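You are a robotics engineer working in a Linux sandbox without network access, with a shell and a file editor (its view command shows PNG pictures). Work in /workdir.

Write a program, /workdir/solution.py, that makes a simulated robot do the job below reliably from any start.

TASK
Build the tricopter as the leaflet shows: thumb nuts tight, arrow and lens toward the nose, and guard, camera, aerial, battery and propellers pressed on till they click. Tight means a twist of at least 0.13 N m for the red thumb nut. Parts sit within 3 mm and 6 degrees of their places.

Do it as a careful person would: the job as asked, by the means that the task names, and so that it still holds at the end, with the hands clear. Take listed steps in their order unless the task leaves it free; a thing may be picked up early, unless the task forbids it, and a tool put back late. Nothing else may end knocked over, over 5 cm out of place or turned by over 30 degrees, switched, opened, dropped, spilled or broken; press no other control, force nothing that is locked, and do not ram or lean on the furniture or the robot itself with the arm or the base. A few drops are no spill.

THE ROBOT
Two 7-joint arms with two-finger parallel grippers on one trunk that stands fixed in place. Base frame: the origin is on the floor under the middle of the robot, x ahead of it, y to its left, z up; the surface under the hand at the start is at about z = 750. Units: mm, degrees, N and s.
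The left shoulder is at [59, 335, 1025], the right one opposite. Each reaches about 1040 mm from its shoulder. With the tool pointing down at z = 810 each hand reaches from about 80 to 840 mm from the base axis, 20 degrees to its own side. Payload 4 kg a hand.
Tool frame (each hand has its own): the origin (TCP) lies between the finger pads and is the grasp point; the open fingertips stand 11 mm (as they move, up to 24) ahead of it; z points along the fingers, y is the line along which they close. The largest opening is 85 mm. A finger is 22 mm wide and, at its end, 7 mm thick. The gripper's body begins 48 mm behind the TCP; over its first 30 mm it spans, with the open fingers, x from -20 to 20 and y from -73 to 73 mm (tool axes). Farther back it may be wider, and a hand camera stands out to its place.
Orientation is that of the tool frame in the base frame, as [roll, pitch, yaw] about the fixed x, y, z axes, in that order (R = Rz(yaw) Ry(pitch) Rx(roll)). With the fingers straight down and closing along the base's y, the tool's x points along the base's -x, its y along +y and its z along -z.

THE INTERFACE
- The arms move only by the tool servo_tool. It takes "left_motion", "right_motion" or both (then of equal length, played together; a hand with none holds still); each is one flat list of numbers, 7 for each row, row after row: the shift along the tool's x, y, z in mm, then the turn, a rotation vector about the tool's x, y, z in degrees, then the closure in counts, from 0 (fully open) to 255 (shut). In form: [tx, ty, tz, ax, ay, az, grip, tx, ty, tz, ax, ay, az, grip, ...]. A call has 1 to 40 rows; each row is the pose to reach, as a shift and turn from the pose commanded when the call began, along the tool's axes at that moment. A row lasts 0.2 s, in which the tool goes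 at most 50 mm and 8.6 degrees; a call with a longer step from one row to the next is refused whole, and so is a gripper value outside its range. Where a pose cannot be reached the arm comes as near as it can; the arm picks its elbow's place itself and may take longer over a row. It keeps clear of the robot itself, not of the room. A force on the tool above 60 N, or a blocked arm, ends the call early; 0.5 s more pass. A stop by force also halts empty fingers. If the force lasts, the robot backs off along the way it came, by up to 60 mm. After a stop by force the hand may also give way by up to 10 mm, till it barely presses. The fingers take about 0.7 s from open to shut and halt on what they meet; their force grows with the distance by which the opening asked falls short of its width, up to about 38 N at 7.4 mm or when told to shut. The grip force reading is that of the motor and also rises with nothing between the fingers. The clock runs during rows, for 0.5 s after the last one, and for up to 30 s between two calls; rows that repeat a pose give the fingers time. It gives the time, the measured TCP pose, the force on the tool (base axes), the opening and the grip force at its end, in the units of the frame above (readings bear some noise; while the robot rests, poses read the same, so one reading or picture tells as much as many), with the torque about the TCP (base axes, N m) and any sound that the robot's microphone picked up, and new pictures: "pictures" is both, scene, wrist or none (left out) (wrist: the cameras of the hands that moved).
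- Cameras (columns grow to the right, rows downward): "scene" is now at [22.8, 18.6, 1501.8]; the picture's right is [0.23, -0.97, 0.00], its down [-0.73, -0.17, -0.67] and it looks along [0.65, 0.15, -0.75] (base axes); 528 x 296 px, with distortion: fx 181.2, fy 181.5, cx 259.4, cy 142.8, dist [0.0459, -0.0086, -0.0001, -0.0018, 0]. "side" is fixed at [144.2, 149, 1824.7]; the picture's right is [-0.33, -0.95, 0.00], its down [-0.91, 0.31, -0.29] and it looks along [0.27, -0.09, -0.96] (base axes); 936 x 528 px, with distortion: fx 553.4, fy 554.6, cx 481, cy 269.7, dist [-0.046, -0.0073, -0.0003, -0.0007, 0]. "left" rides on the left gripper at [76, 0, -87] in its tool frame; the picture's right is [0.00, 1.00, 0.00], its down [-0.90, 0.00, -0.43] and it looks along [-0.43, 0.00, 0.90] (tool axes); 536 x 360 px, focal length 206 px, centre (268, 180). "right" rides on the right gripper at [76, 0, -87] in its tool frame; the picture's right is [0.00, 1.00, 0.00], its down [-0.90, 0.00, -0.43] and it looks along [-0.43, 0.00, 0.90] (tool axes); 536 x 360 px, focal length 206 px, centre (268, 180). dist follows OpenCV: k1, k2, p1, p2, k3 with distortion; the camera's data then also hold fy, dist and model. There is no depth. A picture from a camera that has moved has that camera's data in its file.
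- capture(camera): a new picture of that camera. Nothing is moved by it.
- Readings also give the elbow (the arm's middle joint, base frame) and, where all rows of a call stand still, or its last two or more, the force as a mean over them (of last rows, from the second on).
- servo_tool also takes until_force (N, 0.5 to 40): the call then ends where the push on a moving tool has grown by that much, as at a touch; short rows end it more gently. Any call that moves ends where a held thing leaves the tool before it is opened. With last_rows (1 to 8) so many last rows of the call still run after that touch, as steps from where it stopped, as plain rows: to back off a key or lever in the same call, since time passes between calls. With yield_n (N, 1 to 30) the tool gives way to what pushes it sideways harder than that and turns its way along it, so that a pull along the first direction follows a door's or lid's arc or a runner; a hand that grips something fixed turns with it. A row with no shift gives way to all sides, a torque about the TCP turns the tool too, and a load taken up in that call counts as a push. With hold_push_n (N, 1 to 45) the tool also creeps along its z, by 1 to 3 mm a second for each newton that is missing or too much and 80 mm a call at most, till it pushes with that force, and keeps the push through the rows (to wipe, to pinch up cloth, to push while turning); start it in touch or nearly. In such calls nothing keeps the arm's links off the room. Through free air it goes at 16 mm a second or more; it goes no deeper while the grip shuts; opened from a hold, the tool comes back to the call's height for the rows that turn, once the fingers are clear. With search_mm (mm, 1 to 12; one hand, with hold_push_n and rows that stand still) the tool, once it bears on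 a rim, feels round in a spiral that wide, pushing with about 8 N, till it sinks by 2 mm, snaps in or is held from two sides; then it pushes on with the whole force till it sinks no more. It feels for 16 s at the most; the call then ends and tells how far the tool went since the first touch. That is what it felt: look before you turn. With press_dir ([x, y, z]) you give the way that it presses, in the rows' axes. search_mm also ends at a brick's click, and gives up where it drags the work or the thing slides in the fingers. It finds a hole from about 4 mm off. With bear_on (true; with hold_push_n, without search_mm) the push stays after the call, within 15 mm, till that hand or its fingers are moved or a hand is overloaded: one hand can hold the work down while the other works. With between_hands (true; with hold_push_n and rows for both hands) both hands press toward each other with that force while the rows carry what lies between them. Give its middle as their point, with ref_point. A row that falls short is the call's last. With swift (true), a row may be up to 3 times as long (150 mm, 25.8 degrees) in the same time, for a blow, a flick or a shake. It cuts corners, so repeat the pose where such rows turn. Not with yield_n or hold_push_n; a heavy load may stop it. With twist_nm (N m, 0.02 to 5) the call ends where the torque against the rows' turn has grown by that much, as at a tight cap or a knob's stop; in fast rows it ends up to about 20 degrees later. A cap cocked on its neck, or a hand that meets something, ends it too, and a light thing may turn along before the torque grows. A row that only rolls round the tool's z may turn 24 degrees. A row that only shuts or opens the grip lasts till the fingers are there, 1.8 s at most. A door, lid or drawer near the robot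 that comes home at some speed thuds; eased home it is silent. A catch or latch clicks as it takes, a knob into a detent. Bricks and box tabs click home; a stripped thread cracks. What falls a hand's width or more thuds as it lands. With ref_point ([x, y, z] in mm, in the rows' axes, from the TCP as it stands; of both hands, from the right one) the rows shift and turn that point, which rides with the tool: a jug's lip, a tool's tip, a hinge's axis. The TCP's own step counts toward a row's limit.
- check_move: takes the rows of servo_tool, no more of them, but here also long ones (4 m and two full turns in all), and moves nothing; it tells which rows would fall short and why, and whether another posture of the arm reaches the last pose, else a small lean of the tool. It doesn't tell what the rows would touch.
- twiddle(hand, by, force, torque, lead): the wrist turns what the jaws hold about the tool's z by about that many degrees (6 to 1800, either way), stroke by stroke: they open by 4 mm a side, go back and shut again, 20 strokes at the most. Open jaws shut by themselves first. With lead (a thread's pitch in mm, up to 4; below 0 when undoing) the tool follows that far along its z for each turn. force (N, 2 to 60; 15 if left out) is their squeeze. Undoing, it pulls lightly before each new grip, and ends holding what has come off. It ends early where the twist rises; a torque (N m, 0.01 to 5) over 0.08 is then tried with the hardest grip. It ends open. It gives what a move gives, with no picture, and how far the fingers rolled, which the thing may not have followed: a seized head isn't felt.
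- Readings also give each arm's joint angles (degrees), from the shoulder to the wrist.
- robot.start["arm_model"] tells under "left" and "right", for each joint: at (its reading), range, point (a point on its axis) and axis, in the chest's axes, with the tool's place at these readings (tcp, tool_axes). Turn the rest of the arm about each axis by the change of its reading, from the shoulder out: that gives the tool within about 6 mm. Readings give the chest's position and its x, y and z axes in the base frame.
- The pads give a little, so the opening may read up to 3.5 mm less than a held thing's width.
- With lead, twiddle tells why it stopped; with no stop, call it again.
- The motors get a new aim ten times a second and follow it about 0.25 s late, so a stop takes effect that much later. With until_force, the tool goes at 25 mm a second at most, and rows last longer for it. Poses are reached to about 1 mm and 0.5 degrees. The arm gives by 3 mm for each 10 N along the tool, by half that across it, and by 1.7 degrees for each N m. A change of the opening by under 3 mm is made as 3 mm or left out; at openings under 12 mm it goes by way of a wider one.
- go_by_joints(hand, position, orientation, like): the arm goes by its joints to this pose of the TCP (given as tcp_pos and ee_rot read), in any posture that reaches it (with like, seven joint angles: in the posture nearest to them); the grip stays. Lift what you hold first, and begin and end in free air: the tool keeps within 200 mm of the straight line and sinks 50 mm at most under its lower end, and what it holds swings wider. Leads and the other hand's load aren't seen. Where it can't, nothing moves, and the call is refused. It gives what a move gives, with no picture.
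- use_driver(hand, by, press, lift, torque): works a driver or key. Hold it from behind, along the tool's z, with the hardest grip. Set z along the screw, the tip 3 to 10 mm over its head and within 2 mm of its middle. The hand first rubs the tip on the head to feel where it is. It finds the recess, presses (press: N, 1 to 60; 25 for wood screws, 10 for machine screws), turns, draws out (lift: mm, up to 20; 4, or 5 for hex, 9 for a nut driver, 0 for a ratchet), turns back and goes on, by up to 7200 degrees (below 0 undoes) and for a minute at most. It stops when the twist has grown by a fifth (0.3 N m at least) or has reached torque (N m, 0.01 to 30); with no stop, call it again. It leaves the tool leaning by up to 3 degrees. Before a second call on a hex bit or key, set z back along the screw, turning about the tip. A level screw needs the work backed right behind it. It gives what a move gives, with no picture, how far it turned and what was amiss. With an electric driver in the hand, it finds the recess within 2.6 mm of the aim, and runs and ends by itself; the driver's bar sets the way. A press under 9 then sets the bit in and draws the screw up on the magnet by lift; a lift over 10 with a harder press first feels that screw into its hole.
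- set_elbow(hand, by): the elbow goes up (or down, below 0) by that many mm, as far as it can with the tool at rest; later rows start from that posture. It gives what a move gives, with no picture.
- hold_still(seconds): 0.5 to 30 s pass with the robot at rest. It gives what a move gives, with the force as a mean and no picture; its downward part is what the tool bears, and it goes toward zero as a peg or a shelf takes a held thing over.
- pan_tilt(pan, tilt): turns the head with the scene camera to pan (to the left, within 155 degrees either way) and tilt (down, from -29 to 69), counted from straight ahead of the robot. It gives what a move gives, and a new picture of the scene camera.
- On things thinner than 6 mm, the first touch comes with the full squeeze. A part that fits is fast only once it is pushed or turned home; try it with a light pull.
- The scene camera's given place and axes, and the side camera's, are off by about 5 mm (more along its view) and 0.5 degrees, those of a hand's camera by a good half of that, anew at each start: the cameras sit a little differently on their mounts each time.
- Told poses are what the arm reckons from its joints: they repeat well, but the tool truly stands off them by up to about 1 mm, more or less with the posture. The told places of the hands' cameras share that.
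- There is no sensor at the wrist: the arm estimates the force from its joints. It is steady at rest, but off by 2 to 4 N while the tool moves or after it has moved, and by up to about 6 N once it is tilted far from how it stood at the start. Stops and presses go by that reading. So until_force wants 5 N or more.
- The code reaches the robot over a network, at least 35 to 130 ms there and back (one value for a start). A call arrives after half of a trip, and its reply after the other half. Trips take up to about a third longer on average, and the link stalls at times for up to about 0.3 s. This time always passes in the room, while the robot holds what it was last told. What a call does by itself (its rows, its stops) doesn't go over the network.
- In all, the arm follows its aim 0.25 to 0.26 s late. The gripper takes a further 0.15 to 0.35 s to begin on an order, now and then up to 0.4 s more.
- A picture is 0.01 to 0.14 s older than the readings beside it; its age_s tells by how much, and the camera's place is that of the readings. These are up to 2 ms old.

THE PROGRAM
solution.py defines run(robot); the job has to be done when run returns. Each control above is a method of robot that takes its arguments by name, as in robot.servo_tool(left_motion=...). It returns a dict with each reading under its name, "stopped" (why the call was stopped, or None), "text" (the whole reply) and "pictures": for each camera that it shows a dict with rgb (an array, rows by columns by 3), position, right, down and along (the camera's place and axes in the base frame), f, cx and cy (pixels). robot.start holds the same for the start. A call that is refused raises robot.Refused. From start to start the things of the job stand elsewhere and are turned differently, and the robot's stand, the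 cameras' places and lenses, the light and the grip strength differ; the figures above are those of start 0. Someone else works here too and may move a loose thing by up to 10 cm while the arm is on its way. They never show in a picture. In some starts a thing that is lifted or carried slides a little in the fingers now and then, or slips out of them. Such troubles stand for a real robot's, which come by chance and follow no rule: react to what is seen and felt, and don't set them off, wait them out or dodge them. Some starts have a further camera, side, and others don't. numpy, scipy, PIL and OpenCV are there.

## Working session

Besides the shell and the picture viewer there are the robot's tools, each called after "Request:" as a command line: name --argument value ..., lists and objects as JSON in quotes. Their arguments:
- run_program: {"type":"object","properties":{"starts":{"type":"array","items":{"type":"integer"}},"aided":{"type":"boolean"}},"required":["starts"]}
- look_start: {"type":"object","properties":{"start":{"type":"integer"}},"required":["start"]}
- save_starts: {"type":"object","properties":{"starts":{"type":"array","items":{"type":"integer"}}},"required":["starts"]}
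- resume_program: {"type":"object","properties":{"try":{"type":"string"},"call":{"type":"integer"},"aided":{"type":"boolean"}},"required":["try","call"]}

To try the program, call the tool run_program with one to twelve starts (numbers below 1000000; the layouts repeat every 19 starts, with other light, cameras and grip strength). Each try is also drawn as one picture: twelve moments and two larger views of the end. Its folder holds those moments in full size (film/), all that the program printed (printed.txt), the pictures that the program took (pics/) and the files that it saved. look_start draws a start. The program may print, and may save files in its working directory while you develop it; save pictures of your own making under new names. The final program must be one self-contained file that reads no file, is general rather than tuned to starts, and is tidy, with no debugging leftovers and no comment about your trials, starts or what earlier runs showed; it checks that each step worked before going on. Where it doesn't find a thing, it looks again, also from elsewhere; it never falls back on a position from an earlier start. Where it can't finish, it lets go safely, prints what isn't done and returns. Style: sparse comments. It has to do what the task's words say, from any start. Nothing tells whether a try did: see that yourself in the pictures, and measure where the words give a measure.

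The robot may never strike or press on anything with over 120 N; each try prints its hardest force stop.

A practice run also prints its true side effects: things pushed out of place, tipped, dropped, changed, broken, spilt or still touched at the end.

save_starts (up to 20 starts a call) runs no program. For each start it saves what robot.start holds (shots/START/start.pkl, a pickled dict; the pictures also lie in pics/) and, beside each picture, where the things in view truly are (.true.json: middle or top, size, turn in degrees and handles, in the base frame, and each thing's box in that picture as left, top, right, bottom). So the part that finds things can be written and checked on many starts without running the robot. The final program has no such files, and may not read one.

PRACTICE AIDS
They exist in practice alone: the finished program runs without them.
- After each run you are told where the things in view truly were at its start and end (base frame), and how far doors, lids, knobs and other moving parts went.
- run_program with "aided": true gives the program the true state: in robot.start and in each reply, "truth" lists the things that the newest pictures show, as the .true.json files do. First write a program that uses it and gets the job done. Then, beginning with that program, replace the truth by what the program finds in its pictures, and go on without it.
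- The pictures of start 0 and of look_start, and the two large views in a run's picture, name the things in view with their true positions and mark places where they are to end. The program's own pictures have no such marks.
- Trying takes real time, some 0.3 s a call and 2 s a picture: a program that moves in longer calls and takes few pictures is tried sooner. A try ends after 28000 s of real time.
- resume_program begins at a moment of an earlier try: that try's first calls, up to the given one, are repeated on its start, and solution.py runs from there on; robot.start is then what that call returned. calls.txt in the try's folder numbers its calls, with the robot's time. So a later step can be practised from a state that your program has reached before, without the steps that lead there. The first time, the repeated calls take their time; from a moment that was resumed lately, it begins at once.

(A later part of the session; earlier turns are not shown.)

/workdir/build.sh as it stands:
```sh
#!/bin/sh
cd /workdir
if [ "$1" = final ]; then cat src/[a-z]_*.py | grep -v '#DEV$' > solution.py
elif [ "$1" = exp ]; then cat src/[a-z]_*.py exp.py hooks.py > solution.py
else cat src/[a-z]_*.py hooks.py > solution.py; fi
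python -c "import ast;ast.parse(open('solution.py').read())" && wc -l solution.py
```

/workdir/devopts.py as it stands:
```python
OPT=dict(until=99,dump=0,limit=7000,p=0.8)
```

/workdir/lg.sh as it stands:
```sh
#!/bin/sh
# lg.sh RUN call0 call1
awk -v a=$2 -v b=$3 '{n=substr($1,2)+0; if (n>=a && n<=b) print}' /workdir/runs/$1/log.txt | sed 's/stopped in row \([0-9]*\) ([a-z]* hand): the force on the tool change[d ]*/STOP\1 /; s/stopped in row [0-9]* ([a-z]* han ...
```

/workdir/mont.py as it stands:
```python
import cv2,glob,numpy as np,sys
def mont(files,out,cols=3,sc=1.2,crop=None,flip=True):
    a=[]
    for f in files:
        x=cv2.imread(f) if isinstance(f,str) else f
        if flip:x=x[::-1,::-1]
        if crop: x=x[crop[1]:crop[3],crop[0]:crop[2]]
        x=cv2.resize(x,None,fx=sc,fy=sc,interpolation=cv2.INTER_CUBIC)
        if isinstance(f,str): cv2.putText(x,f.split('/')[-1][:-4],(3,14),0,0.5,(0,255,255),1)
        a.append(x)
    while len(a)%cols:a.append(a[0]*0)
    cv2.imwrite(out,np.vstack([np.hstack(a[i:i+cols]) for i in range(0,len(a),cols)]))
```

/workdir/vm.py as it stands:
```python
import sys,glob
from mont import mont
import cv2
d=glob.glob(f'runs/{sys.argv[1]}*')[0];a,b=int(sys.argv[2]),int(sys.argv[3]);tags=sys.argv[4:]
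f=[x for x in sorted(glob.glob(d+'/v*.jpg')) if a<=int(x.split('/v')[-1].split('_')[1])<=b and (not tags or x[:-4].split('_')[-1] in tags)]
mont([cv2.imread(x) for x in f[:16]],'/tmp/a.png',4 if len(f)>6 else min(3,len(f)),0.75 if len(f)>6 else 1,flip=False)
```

```bash
cd /workdir && df -h . | tail -1 && echo "OPT=dict(until=99,dump=0,limit=7000)" > devopts.py && ./build.sh
```

```text
/dev/vda        252G  6.1G   76G   8% /
2202 solution.py
```

Request:
run_program --starts '[8,37,38,39,40,41,42,43,44,45,46,47]'

```text
start 8: the program ran to its end; ended at 1569 s after 579 calls; force stops 0; side effects: none; picture: runs/021_start8/film.png
truly, at the start (base frame, mm): motor arm middle [540.0, 209.0, 768.0], turned 159.0 degrees; motor arm middle [527.0, 320.0, 768.0], turned 60.0 degrees; motor arm middle [371.0, 126.0, 768.0], turned -81.0 degrees; clamp plate middle [832.0, 325.0, 756.0], turned 47.0 degrees; damper sleeve middle [617.0, -42.0, 756.0], turned 7.0 degrees; damper sleeve middle [400.0, -139.0, 756.0], turned -151.0 degrees; damper sleeve middle [610.0, -147.0, 756.0], turned 51.0 degrees; damper sleeve middle [687.0, -56.0, 756.0], turned -51.0 degrees; flight board middle [719.0, -118.0, 764.0], turned -68.0 degrees; red thumb nut middle [631.0, 217.0, 757.0], turned 124.0 degrees; red thumb nut middle [449.0, 218.0, 757.0], turned -39.0 degrees; red thumb nut middle [717.0, 78.0, 757.0], turned 155.0 degrees; board guard middle [528.0, -169.0, 760.0], turned -138.0 degrees; small camera middle [444.0, 99.0, 760.0], turned 108.0 degrees; flight battery middle [626.0, -252.0, 759.0], turned -103.0 degrees; stub aerial middle [460.0, -71.0, 756.0], turned 116.0 degrees
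truly, at the end (base frame, mm): motor arm middle [551.0, 145.0, 768.0], turned 90.0 degrees; motor arm middle [551.0, 15.0, 768.0], turned -90.0 degrees; motor arm middle [486.0, 79.0, 769.0], turned -178.0 degrees; clamp plate middle [543.0, 80.0, 768.0], turned -90.0 degrees; damper sleeve middle [625.0, 64.0, 760.0], turned 36.0 degrees; damper sleeve middle [626.0, 96.0, 760.0], turned -122.0 degrees; damper sleeve middle [593.0, 64.0, 760.0], turned 21.0 degrees; damper sleeve middle [593.0, 97.0, 760.0], turned -61.0 degrees; flight board middle [610.0, 80.0, 770.0], turned -90.0 degrees; red thumb nut middle [514.0, 81.0, 773.0], turned 65.0 degrees; red thumb nut middle [551.0, 43.0, 773.0], turned -100.0 degrees; red thumb nut middle [552.0, 117.0, 773.0], turned 93.0 degrees; board guard middle [609.0, 80.0, 779.0], turned 180.0 degrees; small camera middle [664.0, 80.0, 765.0], turned -90.0 degrees; flight battery middle [554.0, 80.0, 775.0], turned -90.0 degrees; stub aerial middle [515.0, 49.0, 773.0], turned -97.0 degrees
the aerial is not where it was
the aerial slipped
the aerial slipped
the tricopter is built

start 37: the program ran to its end; ended at 1380 s after 526 calls; force stops 0; side effects: none; picture: runs/021_start37/film.png
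truly, at the start (base frame, mm): motor arm middle [649.0, 64.0, 768.0], turned 1.0 degrees; motor arm middle [550.0, 214.0, 768.0], turned -7.0 degrees; motor arm middle [409.0, 81.0, 768.0], turned 158.0 degrees; clamp plate middle [755.0, 259.0, 756.0], turned -170.0 degrees; damper sleeve middle [657.0, 22.0, 756.0], turned 104.0 degrees; damper sleeve middle [561.0, 62.0, 756.0], turned -20.0 degrees; damper sleeve middle [595.0, -221.0, 756.0], turned 58.0 degrees; damper sleeve middle [598.0, -176.0, 756.0], turned -37.0 degrees; flight board middle [631.0, -274.0, 764.0], turned -84.0 degrees; red thumb nut middle [709.0, 151.0, 757.0], turned -173.0 degrees; red thumb nut middle [390.0, -94.0, 757.0], turned -85.0 degrees; red thumb nut middle [701.0, -63.0, 757.0], turned -164.0 degrees; board guard middle [418.0, -208.0, 760.0], turned -110.0 degrees; small camera middle [485.0, -210.0, 760.0], turned -129.0 degrees; flight battery middle [701.0, -266.0, 759.0], turned 147.0 degrees; stub aerial middle [374.0, -409.0, 756.0], turned -68.0 degrees
truly, at the end (base frame, mm): motor arm middle [437.0, -70.0, 769.0], turned -178.0 degrees; motor arm middle [500.0, -4.0, 768.0], turned 92.0 degrees; motor arm middle [503.0, -135.0, 768.0], turned -88.0 degrees; clamp plate middle [493.0, -69.0, 768.0], turned -90.0 degrees; damper sleeve middle [543.0, -53.0, 760.0], turned -18.0 degrees; damper sleeve middle [576.0, -53.0, 760.0], turned -33.0 degrees; damper sleeve middle [576.0, -86.0, 760.0], turned 72.0 degrees; damper sleeve middle [544.0, -86.0, 760.0], turned -52.0 degrees; flight board middle [560.0, -69.0, 770.0], turned -90.0 degrees; red thumb nut middle [464.0, -69.0, 773.0], turned 109.0 degrees; red thumb nut middle [502.0, -106.0, 773.0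], turned -135.0 degrees; red thumb nut middle [501.0, -32.0, 773.0], turned 161.0 degrees; board guard middle [559.0, -69.0, 779.0], turned -90.0 degrees; small camera middle [614.0, -69.0, 765.0], turned -90.0 degrees; flight battery middle [504.0, -69.0, 775.0], turned 91.0 degrees; stub aerial middle [466.0, -101.0, 773.0], turned 30.0 degrees
the frame was not found
the tricopter is built

start 38: the program ran to its end; ended at 1302 s after 517 calls; force stops 0; side effects: none; picture: runs/021_start38/film.png
truly, at the start (base frame, mm): motor arm middle [356.0, 235.0, 768.0], turned -105.0 degrees; motor arm middle [316.0, 100.0, 768.0], turned -91.0 degrees; motor arm middle [457.0, 322.0, 768.0], turned 100.0 degrees; clamp plate middle [564.0, 321.0, 756.0], turned -72.0 degrees; damper sleeve middle [560.0, 167.0, 756.0], turned 154.0 degrees; damper sleeve middle [425.0, -70.0, 756.0], turned 84.0 degrees; damper sleeve middle [512.0, 135.0, 756.0], turned 149.0 degrees; damper sleeve middle [587.0, -145.0, 756.0], turned -114.0 degrees; flight board middle [640.0, -195.0, 764.0], turned -69.0 degrees; red thumb nut middle [509.0, 191.0, 757.0], turned 151.0 degrees; red thumb nut middle [499.0, -108.0, 757.0], turned -54.0 degrees; red thumb nut middle [404.0, 143.0, 757.0], turned -135.0 degrees; board guard middle [562.0, -91.0, 760.0], turned -70.0 degrees; small camera middle [781.0, -267.0, 760.0], turned 31.0 degrees; flight battery middle [434.0, -194.0, 759.0], turned -80.0 degrees; stub aerial middle [417.0, -249.0, 756.0], turned -68.0 degrees
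truly, at the end (base frame, mm): motor arm middle [435.0, 30.0, 769.0], turned -179.0 degrees; motor arm middle [502.0, -35.0, 768.0], turned -88.0 degrees; motor arm middle [500.0, 96.0, 768.0], turned 90.0 degrees; clamp plate middle [492.0, 30.0, 768.0], turned -90.0 degrees; damper sleeve middle [574.0, 47.0, 760.0], turned 137.0 degrees; damper sleeve middle [575.0, 15.0, 760.0], turned 98.0 degrees; damper sleeve middle [542.0, 47.0, 760.0], turned 167.0 degrees; damper sleeve middle [543.0, 15.0, 760.0], turned -142.0 degrees; flight board middle [559.0, 31.0, 770.0], turned -90.0 degrees; red thumb nut middle [500.0, 68.0, 773.0], turned 86.0 degrees; red thumb nut middle [464.0, 31.0, 773.0], turned -61.0 degrees; red thumb nut middle [501.0, -6.0, 773.0], turned 175.0 degrees; board guard middle [559.0, 31.0, 779.0], turned -90.0 degrees; small camera middle [613.0, 31.0, 765.0], turned -90.0 degrees; flight battery middle [503.0, 30.0, 775.0], turned -91.0 degrees; stub aerial middle [465.0, -1.0, 773.0], turned -106.0 degrees
the tricopter is built

start 39: the program ran to its end; ended at 1321 s after 526 calls; force stops 0; side effects: none; picture: runs/021_start39/film.png
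truly, at the start (base frame, mm): motor arm middle [369.0, 281.0, 768.0], turned -54.0 degrees; motor arm middle [558.0, 274.0, 768.0], turned -108.0 degrees; motor arm middle [508.0, 141.0, 768.0], turned -146.0 degrees; clamp plate middle [723.0, 318.0, 756.0], turned 162.0 degrees; damper sleeve middle [516.0, -73.0, 756.0], turned -101.0 degrees; damper sleeve middle [624.0, 129.0, 756.0], turned 61.0 degrees; damper sleeve middle [390.0, -95.0, 756.0], turned 48.0 degrees; damper sleeve middle [543.0, -113.0, 756.0], turned 155.0 degrees; flight board middle [522.0, -212.0, 764.0], turned -55.0 degrees; red thumb nut middle [676.0, 131.0, 757.0], turned -131.0 degrees; red thumb nut middle [381.0, 10.0, 757.0], turned 19.0 degrees; red thumb nut middle [417.0, 153.0, 757.0], turned -177.0 degrees; board guard middle [339.0, -234.0, 760.0], turned 101.0 degrees; small camera middle [591.0, -281.0, 760.0], turned -115.0 degrees; flight battery middle [412.0, -309.0, 759.0], turned -75.0 degrees; stub aerial middle [567.0, -68.0, 756.0], turned 178.0 degrees
truly, at the end (base frame, mm): motor arm middle [436.0, 29.0, 769.0], turned -179.0 degrees; motor arm middle [502.0, -35.0, 768.0], turned -89.0 degrees; motor arm middle [501.0, 95.0, 768.0], turned 90.0 degrees; clamp plate middle [493.0, 30.0, 768.0], turned -90.0 degrees; damper sleeve middle [575.0, 14.0, 760.0], turned -83.0 degrees; damper sleeve middle [575.0, 46.0, 760.0], turned 46.0 degrees; damper sleeve middle [543.0, 14.0, 760.0], turned 66.0 degrees; damper sleeve middle [543.0, 46.0, 760.0], turned -163.0 degrees; flight board middle [560.0, 30.0, 770.0], turned -90.0 degrees; red thumb nut middle [502.0, 67.0, 773.0], turned 176.0 degrees; red thumb nut middle [464.0, 30.0, 773.0], turned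 -14.0 degrees; red thumb nut middle [501.0, -7.0, 773.0], turned 134.0 degrees; board guard middle [559.0, 30.0, 779.0], turned -90.0 degrees; small camera middle [614.0, 30.0, 765.0], turned -90.0 degrees; flight battery middle [504.0, 30.0, 775.0], turned -89.0 degrees; stub aerial middle [465.0, -2.0, 773.0], turned 45.0 degrees
the tricopter is built

start 40: the program ran to its end; ended at 1518 s after 475 calls; force stops 0; side effects: none; picture: runs/021_start40/film.png
truly, at the start (base frame, mm): motor arm middle [547.0, 185.0, 768.0], turned 173.0 degrees; motor arm middle [486.0, 314.0, 768.0], turned -73.0 degrees; motor arm middle [413.0, 198.0, 768.0], turned -18.0 degrees; clamp plate middle [607.0, 363.0, 756.0], turned 180.0 degrees; damper sleeve middle [457.0, 8.0, 756.0], turned 167.0 degrees; damper sleeve middle [711.0, -124.0, 756.0], turned 140.0 degrees; damper sleeve middle [602.0, 268.0, 756.0], turned -66.0 degrees; damper sleeve middle [719.0, -195.0, 756.0], turned 25.0 degrees; flight board middle [651.0, -85.0, 764.0], turned -110.0 degrees; red thumb nut middle [418.0, 319.0, 757.0], turned -101.0 degrees; red thumb nut middle [681.0, 260.0, 757.0], turned -113.0 degrees; red thumb nut middle [694.0, 357.0, 757.0], turned 141.0 degrees; board guard middle [649.0, -207.0, 760.0], turned 176.0 degrees; small camera middle [808.0, -249.0, 760.0], turned 123.0 degrees; flight battery middle [564.0, -129.0, 759.0], turned -79.0 degrees; stub aerial middle [636.0, -11.0, 756.0], turned 82.0 degrees
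truly, at the end (base frame, mm): motor arm middle [551.0, 145.0, 768.0], turned 90.0 degrees; motor arm middle [553.0, 15.0, 768.0], turned -88.0 degrees; motor arm middle [486.0, 80.0, 768.0], turned 180.0 degrees; clamp plate middle [544.0, 80.0, 768.0], turned -90.0 degrees; damper sleeve middle [625.0, 64.0, 760.0], turned -177.0 degrees; damper sleeve middle [593.0, 96.0, 760.0], turned 140.0 degrees; damper sleeve middle [625.0, 96.0, 760.0], turned -97.0 degrees; damper sleeve middle [593.0, 64.0, 760.0], turned 175.0 degrees; flight board middle [628.0, 37.0, 757.0], turned -90.0 degrees; red thumb nut middle [551.0, 117.0, 773.0], turned 173.0 degrees; red thumb nut middle [514.0, 80.0, 773.0], turned 171.0 degrees; red thumb nut middle [551.0, 43.0, 773.0], turned 61.0 degrees; board guard middle [649.0, -207.0, 760.0], turned 176.0 degrees; small camera middle [808.0, -249.0, 760.0], turned 123.0 degrees; flight battery middle [564.0, -129.0, 759.0], turned -79.0 degrees; stub aerial middle [636.0, -11.0, 756.0], turned 82.0 degrees
the board slipped
the board slipped
the board was drawn into the open
no way to take the board
no way to take the board
no way to take the board
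no way to take the board
not done: board, guard, aerial, camera, battery, left propeller, right propeller, tail propeller

start 41: the program ran to its end; ended at 1374 s after 514 calls; force stops 0; side effects: none; picture: runs/021_start41/film.png
truly, at the start (base frame, mm): motor arm middle [614.0, 195.0, 768.0], turned 171.0 degrees; motor arm middle [449.0, 2.0, 768.0], turned -65.0 degrees; motor arm middle [410.0, 317.0, 768.0], turned 149.0 degrees; clamp plate middle [704.0, 353.0, 756.0], turned -14.0 degrees; damper sleeve middle [660.0, -20.0, 756.0], turned -125.0 degrees; damper sleeve middle [418.0, 127.0, 756.0], turned 157.0 degrees; damper sleeve middle [710.0, 7.0, 756.0], turned 131.0 degrees; damper sleeve middle [459.0, -105.0, 756.0], turned 176.0 degrees; flight board middle [680.0, -70.0, 764.0], turned -91.0 degrees; red thumb nut middle [703.0, 275.0, 757.0], turned -75.0 degrees; red thumb nut middle [434.0, 177.0, 757.0], turned -45.0 degrees; red thumb nut middle [635.0, 250.0, 757.0], turned -57.0 degrees; board guard middle [413.0, -218.0, 760.0], turned 130.0 degrees; small camera middle [584.0, -134.0, 760.0], turned -63.0 degrees; flight battery middle [739.0, -298.0, 759.0], turned -162.0 degrees; stub aerial middle [377.0, -133.0, 756.0], turned -3.0 degrees
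truly, at the end (base frame, mm): motor arm middle [486.0, 80.0, 769.0], turned -180.0 degrees; motor arm middle [551.0, 146.0, 768.0], turned 90.0 degrees; motor arm middle [551.0, 16.0, 768.0], turned -91.0 degrees; clamp plate middle [543.0, 81.0, 768.0], turned -90.0 degrees; damper sleeve middle [593.0, 65.0, 760.0], turned -19.0 degrees; damper sleeve middle [625.0, 65.0, 760.0], turned 158.0 degrees; damper sleeve middle [594.0, 97.0, 760.0], turned 116.0 degrees; damper sleeve middle [625.0, 97.0, 760.0], turned 146.0 degrees; flight board middle [609.0, 81.0, 770.0], turned -90.0 degrees; red thumb nut middle [551.0, 44.0, 773.0], turned -149.0 degrees; red thumb nut middle [551.0, 118.0, 773.0], turned -96.0 degrees; red thumb nut middle [514.0, 81.0, 773.0], turned -133.0 degrees; board guard middle [609.0, 81.0, 779.0], turned 90.0 degrees; small camera middle [664.0, 80.0, 765.0], turned -90.0 degrees; flight battery middle [554.0, 81.0, 775.0], turned -91.0 degrees; stub aerial middle [515.0, 49.0, 773.0], turned -18.0 degrees
missed the propeller
the tricopter is built

start 42: the program ran to its end; ended at 1308 s after 513 calls; force stops 0; side effects: none; picture: runs/021_start42/film.png
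truly, at the start (base frame, mm): motor arm middle [534.0, 236.0, 768.0], turned 91.0 degrees; motor arm middle [412.0, 89.0, 768.0], turned 52.0 degrees; motor arm middle [422.0, 258.0, 768.0], turned 163.0 degrees; clamp plate middle [636.0, 370.0, 756.0], turned 67.0 degrees; damper sleeve middle [662.0, -262.0, 756.0], turned -105.0 degrees; damper sleeve middle [637.0, 155.0, 756.0], turned 67.0 degrees; damper sleeve middle [743.0, -214.0, 756.0], turned 144.0 degrees; damper sleeve middle [698.0, 179.0, 756.0], turned -129.0 degrees; flight board middle [745.0, -94.0, 764.0], turned -103.0 degrees; red thumb nut middle [403.0, 382.0, 757.0], turned 139.0 degrees; red thumb nut middle [493.0, 406.0, 757.0], turned 171.0 degrees; red thumb nut middle [627.0, 245.0, 757.0], turned -118.0 degrees; board guard middle [515.0, -47.0, 760.0], turned -24.0 degrees; small camera middle [699.0, -30.0, 760.0], turned -104.0 degrees; flight battery middle [428.0, -39.0, 759.0], turned 72.0 degrees; stub aerial middle [698.0, -188.0, 756.0], turned 91.0 degrees
truly, at the end (base frame, mm): motor arm middle [551.0, 145.0, 768.0], turned 90.0 degrees; motor arm middle [486.0, 81.0, 769.0], turned 180.0 degrees; motor arm middle [551.0, 15.0, 768.0], turned -90.0 degrees; clamp plate middle [544.0, 80.0, 768.0], turned -90.0 degrees; damper sleeve middle [625.0, 96.0, 760.0], turned 50.0 degrees; damper sleeve middle [593.0, 96.0, 760.0], turned 143.0 degrees; damper sleeve middle [625.0, 64.0, 760.0], turned -144.0 degrees; flight board middle [610.0, 80.0, 770.0], turned -90.0 degrees; red thumb nut middle [552.0, 117.0, 773.0], turned 65.0 degrees; red thumb nut middle [514.0, 80.0, 773.0], turned 84.0 degrees; red thumb nut middle [551.0, 43.0, 773.0], turned -179.0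 degrees; board guard middle [609.0, 80.0, 779.0], turned 0.0 degrees; small camera middle [664.0, 80.0, 765.0], turned -90.0 degrees; flight battery middle [555.0, 80.0, 775.0], turned 89.0 degrees; stub aerial middle [515.0, 48.0, 773.0], turned -15.0 degrees; green propeller middle [551.0, 185.0, 786.0], turned 90.0 degrees
the tricopter is built

start 43: the program ran to its end; ended at 1490 s after 565 calls; force stops 0; side effects: none; picture: runs/021_start43/film.png
truly, at the start (base frame, mm): motor arm middle [459.0, 189.0, 768.0], turned -165.0 degrees; motor arm middle [472.0, 367.0, 768.0], turned -136.0 degrees; motor arm middle [562.0, 334.0, 768.0], turned -77.0 degrees; clamp plate middle [662.0, 234.0, 756.0], turned 90.0 degrees; damper sleeve middle [773.0, 2.0, 756.0], turned 171.0 degrees; damper sleeve middle [630.0, -167.0, 756.0], turned -90.0 degrees; damper sleeve middle [671.0, -166.0, 756.0], turned -166.0 degrees; damper sleeve middle [602.0, -61.0, 756.0], turned -95.0 degrees; flight board middle [662.0, -80.0, 764.0], turned -71.0 degrees; red thumb nut middle [565.0, 191.0, 757.0], turned -83.0 degrees; red thumb nut middle [701.0, 0.0, 757.0], turned -93.0 degrees; red thumb nut middle [758.0, 247.0, 757.0], turned 177.0 degrees; board guard middle [577.0, -136.0, 760.0], turned 155.0 degrees; small camera middle [465.0, -112.0, 760.0], turned -54.0 degrees; flight battery middle [783.0, -188.0, 759.0], turned 24.0 degrees; stub aerial middle [777.0, -66.0, 756.0], turned -3.0 degrees
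truly, at the end (base frame, mm): motor arm middle [536.0, 79.0, 769.0], turned -179.0 degrees; motor arm middle [601.0, 14.0, 768.0], turned -90.0 degrees; motor arm middle [600.0, 145.0, 768.0], turned 92.0 degrees; clamp plate middle [593.0, 80.0, 768.0], turned -90.0 degrees; damper sleeve middle [643.0, 64.0, 760.0], turned 141.0 degrees; damper sleeve middle [675.0, 64.0, 760.0], turned -76.0 degrees; damper sleeve middle [643.0, 96.0, 760.0], turned -134.0 degrees; damper sleeve middle [676.0, 96.0, 760.0], turned -79.0 degrees; flight board middle [660.0, 80.0, 770.0], turned -90.0 degrees; red thumb nut middle [601.0, 43.0, 773.0], turned -157.0 degrees; red thumb nut middle [601.0, 117.0, 773.0], turned 148.0 degrees; red thumb nut middle [564.0, 80.0, 773.0], turned 91.0 degrees; board guard middle [659.0, 80.0, 779.0], turned 180.0 degrees; small camera middle [714.0, 80.0, 765.0], turned -90.0 degrees; flight battery middle [604.0, 80.0, 775.0], turned -90.0 degrees; stub aerial middle [565.0, 48.0, 773.0], turned 45.0 degrees
the camera slid in the fingers
the tricopter is built

start 44: the program ran to its end; ended at 1448 s after 548 calls; force stops 0; side effects: none; picture: runs/021_start44/film.png
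truly, at the start (base frame, mm): motor arm middle [405.0, 236.0, 768.0], turned -114.0 degrees; motor arm middle [479.0, 265.0, 768.0], turned -92.0 degrees; motor arm middle [607.0, 134.0, 768.0], turned 97.0 degrees; clamp plate middle [682.0, 262.0, 756.0], turned -169.0 degrees; damper sleeve middle [458.0, -295.0, 756.0], turned 56.0 degrees; damper sleeve middle [506.0, -169.0, 756.0], turned 99.0 degrees; damper sleeve middle [360.0, -91.0, 756.0], turned 98.0 degrees; damper sleeve middle [582.0, -302.0, 756.0], turned 6.0 degrees; flight board middle [673.0, -159.0, 764.0], turned -51.0 degrees; red thumb nut middle [543.0, 111.0, 757.0], turned 178.0 degrees; red thumb nut middle [418.0, 88.0, 757.0], turned 126.0 degrees; red thumb nut middle [694.0, 109.0, 757.0], turned -135.0 degrees; board guard middle [539.0, -234.0, 760.0], turned 58.0 degrees; small camera middle [442.0, -68.0, 760.0], turned -16.0 degrees; flight battery middle [729.0, -23.0, 759.0], turned -179.0 degrees; stub aerial middle [392.0, -176.0, 756.0], turned -71.0 degrees
truly, at the end (base frame, mm): motor arm middle [486.0, -20.0, 769.0], turned -180.0 degrees; motor arm middle [551.0, 45.0, 768.0], turned 90.0 degrees; motor arm middle [552.0, -85.0, 768.0], turned -90.0 degrees; clamp plate middle [543.0, -20.0, 768.0], turned -90.0 degrees; damper sleeve middle [593.0, -4.0, 760.0], turned 72.0 degrees; damper sleeve middle [625.0, -35.0, 760.0], turned 113.0 degrees; damper sleeve middle [593.0, -36.0, 760.0], turned 69.0 degrees; damper sleeve middle [625.0, -3.0, 760.0], turned 37.0 degrees; flight board middle [610.0, -19.0, 770.0], turned -90.0 degrees; red thumb nut middle [551.0, 17.0, 773.0], turned 104.0 degrees; red thumb nut middle [514.0, -20.0, 773.0], turned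 50.0 degrees; red thumb nut middle [551.0, -57.0, 773.0], turned 141.0 degrees; board guard middle [609.0, -19.0, 779.0], turned 0.0 degrees; small camera middle [664.0, -19.0, 765.0], turned -90.0 degrees; flight battery middle [554.0, -20.0, 775.0], turned 90.0 degrees; stub aerial middle [515.0, -52.0, 773.0], turned 49.0 degrees
the motor arm slipped
the aerial slipped
the battery slipped
the tricopter is built

start 45: the program ran to its end; ended at 1604 s after 584 calls; force stops 0; side effects: none; picture: runs/021_start45/film.png
truly, at the start (base frame, mm): motor arm middle [379.0, 227.0, 768.0], turned 98.0 degrees; motor arm middle [427.0, 368.0, 768.0], turned -76.0 degrees; motor arm middle [566.0, 223.0, 768.0], turned 107.0 degrees; clamp plate middle [694.0, 227.0, 756.0], turned 73.0 degrees; damper sleeve middle [564.0, -138.0, 756.0], turned 58.0 degrees; damper sleeve middle [754.0, -84.0, 756.0], turned -162.0 degrees; damper sleeve middle [762.0, 312.0, 756.0], turned 10.0 degrees; damper sleeve middle [694.0, -122.0, 756.0], turned 85.0 degrees; flight board middle [568.0, -48.0, 764.0], turned -111.0 degrees; red thumb nut middle [585.0, 365.0, 757.0], turned -139.0 degrees; red thumb nut middle [466.0, 233.0, 757.0], turned 115.0 degrees; red thumb nut middle [655.0, 386.0, 757.0], turned -107.0 degrees; board guard middle [643.0, -46.0, 760.0], turned -16.0 degrees; small camera middle [476.0, -41.0, 760.0], turned 23.0 degrees; flight battery middle [513.0, -207.0, 759.0], turned -110.0 degrees; stub aerial middle [442.0, 49.0, 756.0], turned -84.0 degrees
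truly, at the end (base frame, mm): motor arm middle [485.0, 81.0, 769.0], turned -180.0 degrees; motor arm middle [550.0, 15.0, 768.0], turned -91.0 degrees; motor arm middle [551.0, 146.0, 768.0], turned 90.0 degrees; clamp plate middle [543.0, 81.0, 768.0], turned -90.0 degrees; damper sleeve middle [593.0, 65.0, 760.0], turned 18.0 degrees; damper sleeve middle [625.0, 97.0, 760.0], turned -146.0 degrees; damper sleeve middle [593.0, 96.0, 760.0], turned -111.0 degrees; damper sleeve middle [625.0, 65.0, 760.0], turned 100.0 degrees; flight board middle [609.0, 81.0, 770.0], turned -90.0 degrees; red thumb nut middle [551.0, 44.0, 773.0], turned 139.0 degrees; red thumb nut middle [551.0, 118.0, 773.0], turned 50.0 degrees; red thumb nut middle [514.0, 81.0, 773.0], turned 174.0 degrees; board guard middle [609.0, 81.0, 779.0], turned -90.0 degrees; small camera middle [663.0, 80.0, 765.0], turned -90.0 degrees; flight battery middle [554.0, 81.0, 775.0], turned -90.0 degrees; stub aerial middle [515.0, 49.0, 773.0], turned 164.0 degrees
the right motor arm does not go on
the tricopter is built

start 46: the program ran to its end; ended at 1313 s after 518 calls; force stops 0; side effects: none; picture: runs/021_start46/film.png
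truly, at the start (base frame, mm): motor arm middle [540.0, 209.0, 768.0], turned 159.0 degrees; motor arm middle [527.0, 320.0, 768.0], turned 60.0 degrees; motor arm middle [371.0, 126.0, 768.0], turned -81.0 degrees; clamp plate middle [832.0, 325.0, 756.0], turned 47.0 degrees; damper sleeve middle [617.0, -42.0, 756.0], turned 7.0 degrees; damper sleeve middle [400.0, -139.0, 756.0], turned -151.0 degrees; damper sleeve middle [610.0, -147.0, 756.0], turned 51.0 degrees; damper sleeve middle [687.0, -56.0, 756.0], turned -51.0 degrees; flight board middle [719.0, -118.0, 764.0], turned -68.0 degrees; red thumb nut middle [631.0, 217.0, 757.0], turned 124.0 degrees; red thumb nut middle [449.0, 218.0, 757.0], turned -39.0 degrees; red thumb nut middle [717.0, 78.0, 757.0], turned 155.0 degrees; board guard middle [528.0, -169.0, 760.0], turned -138.0 degrees; small camera middle [444.0, 99.0, 760.0], turned 108.0 degrees; flight battery middle [626.0, -252.0, 759.0], turned -103.0 degrees; stub aerial middle [460.0, -71.0, 756.0], turned 116.0 degrees
truly, at the end (base frame, mm): motor arm middle [551.0, 146.0, 768.0], turned 91.0 degrees; motor arm middle [551.0, 15.0, 768.0], turned -90.0 degrees; motor arm middle [486.0, 81.0, 769.0], turned 180.0 degrees; clamp plate middle [543.0, 80.0, 768.0], turned -90.0 degrees; damper sleeve middle [625.0, 64.0, 760.0], turned 37.0 degrees; damper sleeve middle [625.0, 96.0, 760.0], turned -122.0 degrees; damper sleeve middle [593.0, 64.0, 760.0], turned 35.0 degrees; damper sleeve middle [593.0, 96.0, 760.0], turned -63.0 degrees; flight board middle [610.0, 80.0, 770.0], turned -90.0 degrees; red thumb nut middle [514.0, 81.0, 773.0], turned 58.0 degrees; red thumb nut middle [551.0, 43.0, 773.0], turned -111.0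 degrees; red thumb nut middle [552.0, 117.0, 773.0], turned 83.0 degrees; board guard middle [609.0, 80.0, 779.0], turned 180.0 degrees; small camera middle [664.0, 80.0, 765.0], turned -90.0 degrees; flight battery middle [554.0, 80.0, 775.0], turned -91.0 degrees; stub aerial middle [515.0, 49.0, 773.0], turned -31.0 degrees
the tricopter is built

start 47: the program ran to its end; ended at 1281 s after 503 calls; force stops 0; side effects: none; picture: runs/021_start47/film.png
truly, at the start (base frame, mm): motor arm middle [427.0, 174.0, 768.0], turned -83.0 degrees; motor arm middle [734.0, 253.0, 768.0], turned -94.0 degrees; motor arm middle [629.0, 153.0, 768.0], turned -58.0 degrees; clamp plate middle [580.0, 300.0, 756.0], turned 47.0 degrees; damper sleeve middle [742.0, -274.0, 756.0], turned -84.0 degrees; damper sleeve middle [527.0, 154.0, 756.0], turned -103.0 degrees; damper sleeve middle [739.0, 70.0, 756.0], turned 132.0 degrees; damper sleeve middle [741.0, -99.0, 756.0], turned -139.0 degrees; flight board middle [696.0, -155.0, 764.0], turned -64.0 degrees; red thumb nut middle [443.0, 77.0, 757.0], turned 147.0 degrees; red thumb nut middle [473.0, 312.0, 757.0], turned 29.0 degrees; red thumb nut middle [657.0, -83.0, 757.0], turned -155.0 degrees; board guard middle [487.0, -284.0, 760.0], turned 23.0 degrees; small camera middle [741.0, -212.0, 760.0], turned -95.0 degrees; flight battery middle [601.0, -212.0, 759.0], turned -92.0 degrees; stub aerial middle [622.0, -265.0, 756.0], turned 165.0 degrees
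truly, at the end (base frame, mm): motor arm middle [551.0, -35.0, 768.0], turned -90.0 degrees; motor arm middle [486.0, 31.0, 769.0], turned 180.0 degrees; motor arm middle [551.0, 96.0, 768.0], turned 89.0 degrees; clamp plate middle [543.0, 31.0, 768.0], turned -90.0 degrees; damper sleeve middle [594.0, 47.0, 760.0], turned 141.0 degrees; damper sleeve middle [625.0, 14.0, 760.0], turned -102.0 degrees; damper sleeve middle [625.0, 46.0, 760.0], turned 146.0 degrees; damper sleeve middle [593.0, 14.0, 760.0], turned -154.0 degrees; flight board middle [610.0, 31.0, 770.0], turned -90.0 degrees; red thumb nut middle [551.0, 67.0, 773.0], turned 117.0 degrees; red thumb nut middle [514.0, 31.0, 773.0], turned -48.0 degrees; red thumb nut middle [551.0, -7.0, 773.0], turned 176.0 degrees; board guard middle [609.0, 30.0, 779.0], turned 0.0 degrees; small camera middle [664.0, 30.0, 765.0], turned -90.0 degrees; flight battery middle [554.0, 31.0, 775.0], turned -91.0 degrees; stub aerial middle [515.0, -1.0, 773.0], turned 41.0 degrees
the tricopter is built
```

```bash
cd /workdir; grep -n "TROUBLE\|SLID" runs/021_*/log.txt | cut -c1-130; n=$(grep -m1 "fetch board" runs/021_start40/log.txt | sed 's/\[\([0-9]*\) .*/\1/'); ./lg.sh 021_start40 $n 430 200 | grep -v "stock\|^\[[0-9]* [0-9]*s\]    "
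```

```text
runs/021_start37/log.txt:3:[9 33s] TROUBLE Trouble the frame was not found
runs/021_start39/log.txt:291:[408 986s]  SLID guard
runs/021_start40/log.txt:46:[41 170s]  SLID motor arm
runs/021_start40/log.txt:277:[390 962s] TROUBLE Lost the board slipped
runs/021_start40/log.txt:278:[391 966s] TROUBLE Lost the board slipped
runs/021_start40/log.txt:287:[405 1071s] TROUBLE Lost the board was drawn into the open
runs/021_start40/log.txt:291:[409 1088s] TROUBLE Trouble no way to take the board
runs/021_start40/log.txt:301:[430 1217s] TROUBLE Trouble no way to take the board
runs/021_start40/log.txt:311:[451 1351s] TROUBLE Trouble no way to take the board
runs/021_start40/log.txt:321:[472 1482s] TROUBLE Trouble no way to take the board
runs/021_start41/log.txt:50:[44 178s] TROUBLE Lost missed the propeller
runs/021_start43/log.txt:340:[465 1219s]  SLID camera
runs/021_start43/log.txt:342:[465 1219s] TROUBLE Slid the camera slid in the fingers
runs/021_start44/log.txt:26:[24 125s] TROUBLE Lost the motor arm slipped
runs/021_start44/log.txt:319:[426 1059s] TROUBLE Lost the aerial slipped
runs/021_start44/log.txt:363:[470 1215s]  SLID battery
runs/021_start44/log.txt:371:[479 1236s] TROUBLE Lost the battery slipped
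runs/021_start45/log.txt:66:[55 228s]  SLID motor arm
runs/021_start45/log.txt:76:[62 254s] TROUBLE Trouble the right motor arm does not go on
runs/021_start45/log.txt:106:[95 400s]  SLID motor arm
runs/021_start8/log.txt:73:[66 270s]  SLID clamp plate
runs/021_start8/log.txt:307:[415 1017s] TROUBLE Lost the aerial is not where it was
runs/021_start8/log.txt:331:[446 1131s] TROUBLE Lost the aerial slipped
runs/021_start8/log.txt:339:[456 1180s] TROUBLE Lost the aerial slipped
runs/021_start8/log.txt:447:[563 1528s]  SLID propeller
[385 946s] examine board 0.82 [-0.19  0.04  0.24] 0 0 
[385 946s] CHECKPOINT 11 real 1779
[385 946s] fetch board right cost 2.1 tip [0. 0. 2.] at [651.24 -84.33 760.25]
[386 954s] relocate board [0.91] 0.91 moved [ 0.09 -0.06  0.24] 0.1 z 760.49
[389 959s]  shut: op 42.0 of 42 err [-0.44  0.26  0.49] f [ 0.  -0.8  0. ] 39.5
[389 959s]  taken 0.84 0.99 224 [ 0.44 -0.33  0.11 -0.03  0.13 -0.02]
[390 962s] TROUBLE Lost the board slipped
[391 966s] TROUBLE Lost the board slipped
[395 985s]   lying (0.27, array([624.,  42., 764.]), 0) fallen (0.72, array([625.,  41., 763.]), 26) truth []
[395 985s] examine board 0.72 [ 29.77 107.66 -10.8 ] 0 26 FALLEN
[395 985s] CHECKPOINT 11 real 1846
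[401 1030s]   lying (0.34, array([624.,  41., 764.]), 0) fallen (0.66, array([624.,  40., 763.]), 25) truth []
[401 1030s] examine board 0.66 [-0.45 -0.24 -0.01] 0 25 FALLEN
[401 1030s] CHECKPOINT 11 real 1927
[403 1066s] drag board left [18.79 -6.84  0.  ] touch [-0.3   0.08 -0.86] [0.  1.  2.9]
[404 1069s]  dragged [18.1  -6.22 -3.26] [-1.   1.3  1.2] None
[405 1071s] TROUBLE Lost the board was drawn into the open
[409 1088s]   lying (0.63, array([627.,  37., 760.]), 0) fallen (0.8, array([627.,  37., 757.]), 7) truth []
[409 1088s] examine board 0.8 [-15.9    2.17  -6.33] 1 7 FALLEN
[409 1088s] CHECKPOINT 11 real 2045
[409 1088s] TROUBLE Trouble no way to take the board
[425 1167s] CHECKPOINT 11 real 2196
[430 1217s]   lying (0.62, array([627.,  37., 760.]), 0) fallen (0.74, array([627.,  37., 756.]), 7) truth []
[430 1217s] examine board 0.74 [ 0.09  0.09 -0.41] 0 7 FALLEN
[430 1217s] CHECKPOINT 11 real 2275
[430 1217s] TROUBLE Trouble no way to take the board
```

View /workdir/runs/021_start40/film.png

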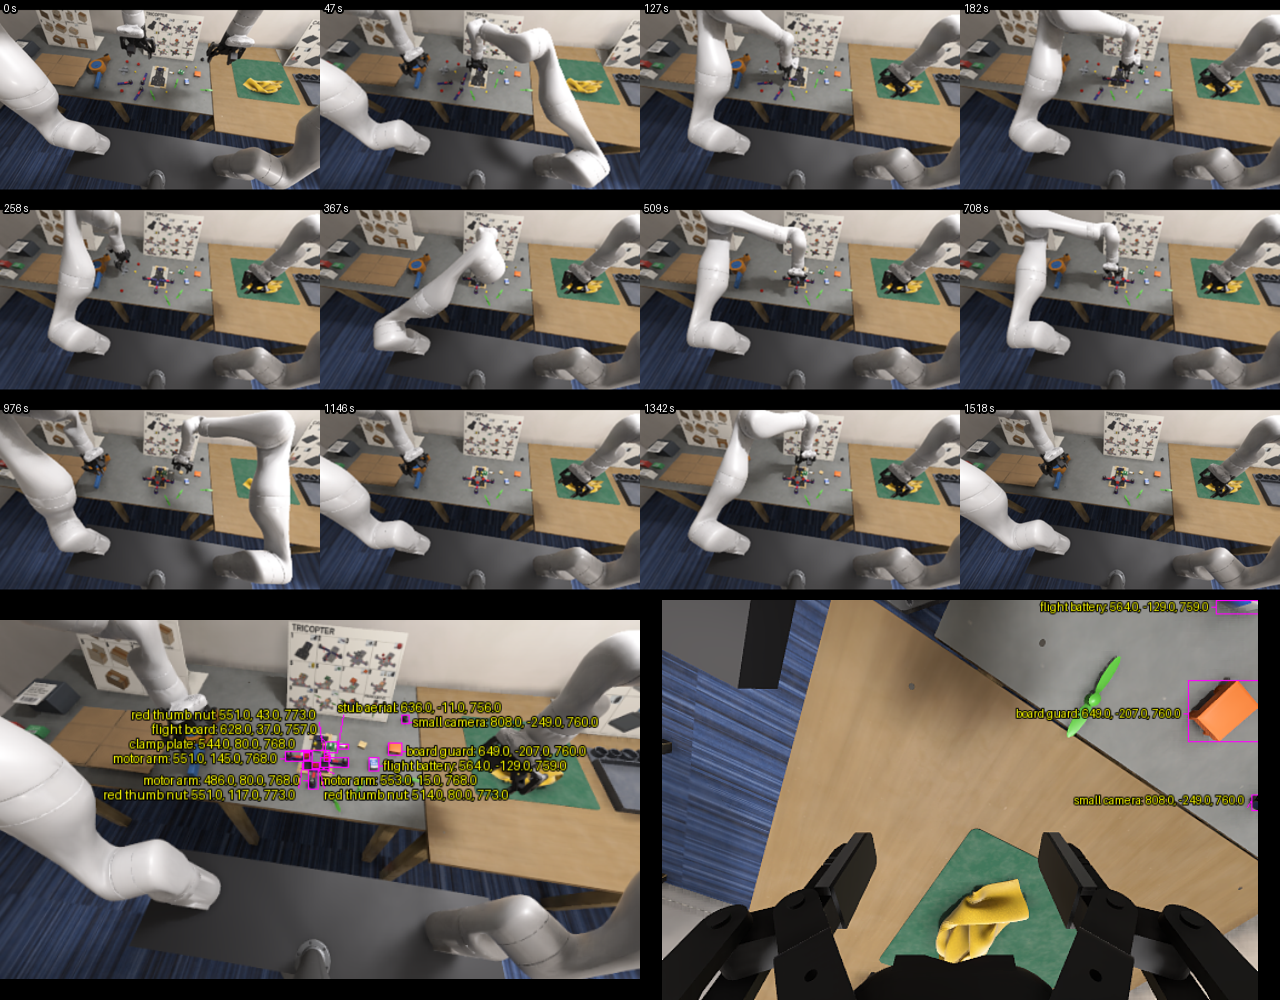

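```bash
cd /workdir && cat > rp.sh <<'EOF'
#!/bin/sh
# rp.sh RUN call0 call1
awk -v a=$2 -v b=$3 '/^== /{n=$2} n>=a && n<=b' /workdir/runs/$1/replies.txt | grep -v "^chest\|^head\|elbow\|joint\|torque" | grep -v "^${4:-none}_" | tr '\n' ' ' | sed 's/== /\n== /g' | cut -c1-700; echo
EOF
chmod +x rp.sh; ./rp.sh 021_start40 389 392 left; python vm.py 021_start40 395 409 examine
```

```text
== 389 servo_tool {'right_motion': 1, 'pictures': 'wrist'}  t: 959.4 right_tcp_pos: [650.9, -84.1, 785.2] right_ee_rot: [179.7, 0.2, -19.8] right_wrist_force: [0.0, -0.8, 0.0] right_mean force: [-0.11, -0.87, -0.05] right_opening: 42.0 right_gripper_force: 39.5 
== 390 servo_tool {'right_motion': 16, 'pictures': 'wrist'}  t: 962.1 right_tcp_pos: [608.8, 77.0, 818.1] right_ee_rot: [179.7, 0.2, -0.7] right_wrist_force: [-0.4, 0.0, 1.7] right_opening: 30.0 right_gripper_force: 1.7 stopped in row 10 (right hand): the held thing left the tool; the commanded pose is now the measured one 
== 391 servo_tool {'right_motion': 15, 'pictures': 'wrist'}  t: 966.3 right_tcp_pos: [593.8, -65.1, 794.6] right_ee_rot: [179.7, 0.2, -0.3] right_wrist_force: [-0.4, 0.7, 0.1] right_mean force: [-0.46, 0.25, 0.65] right_opening: 0.0 right_gripper_force: 30.4 
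== 392 servo_tool {'right_motion': 18, 'pictures': 'wrist'}  t: 970.8 right_tcp_pos: [587.4, -85.7, 818.7] right_ee_rot: [-179.9, 0.1, 70.2] right_wrist_force: [-0.3, -0.3, -0.3] right_mean force: [-0.35, -0.34, -0.28] right_opening: 85.2 right_gripper_force: 0.2 
```

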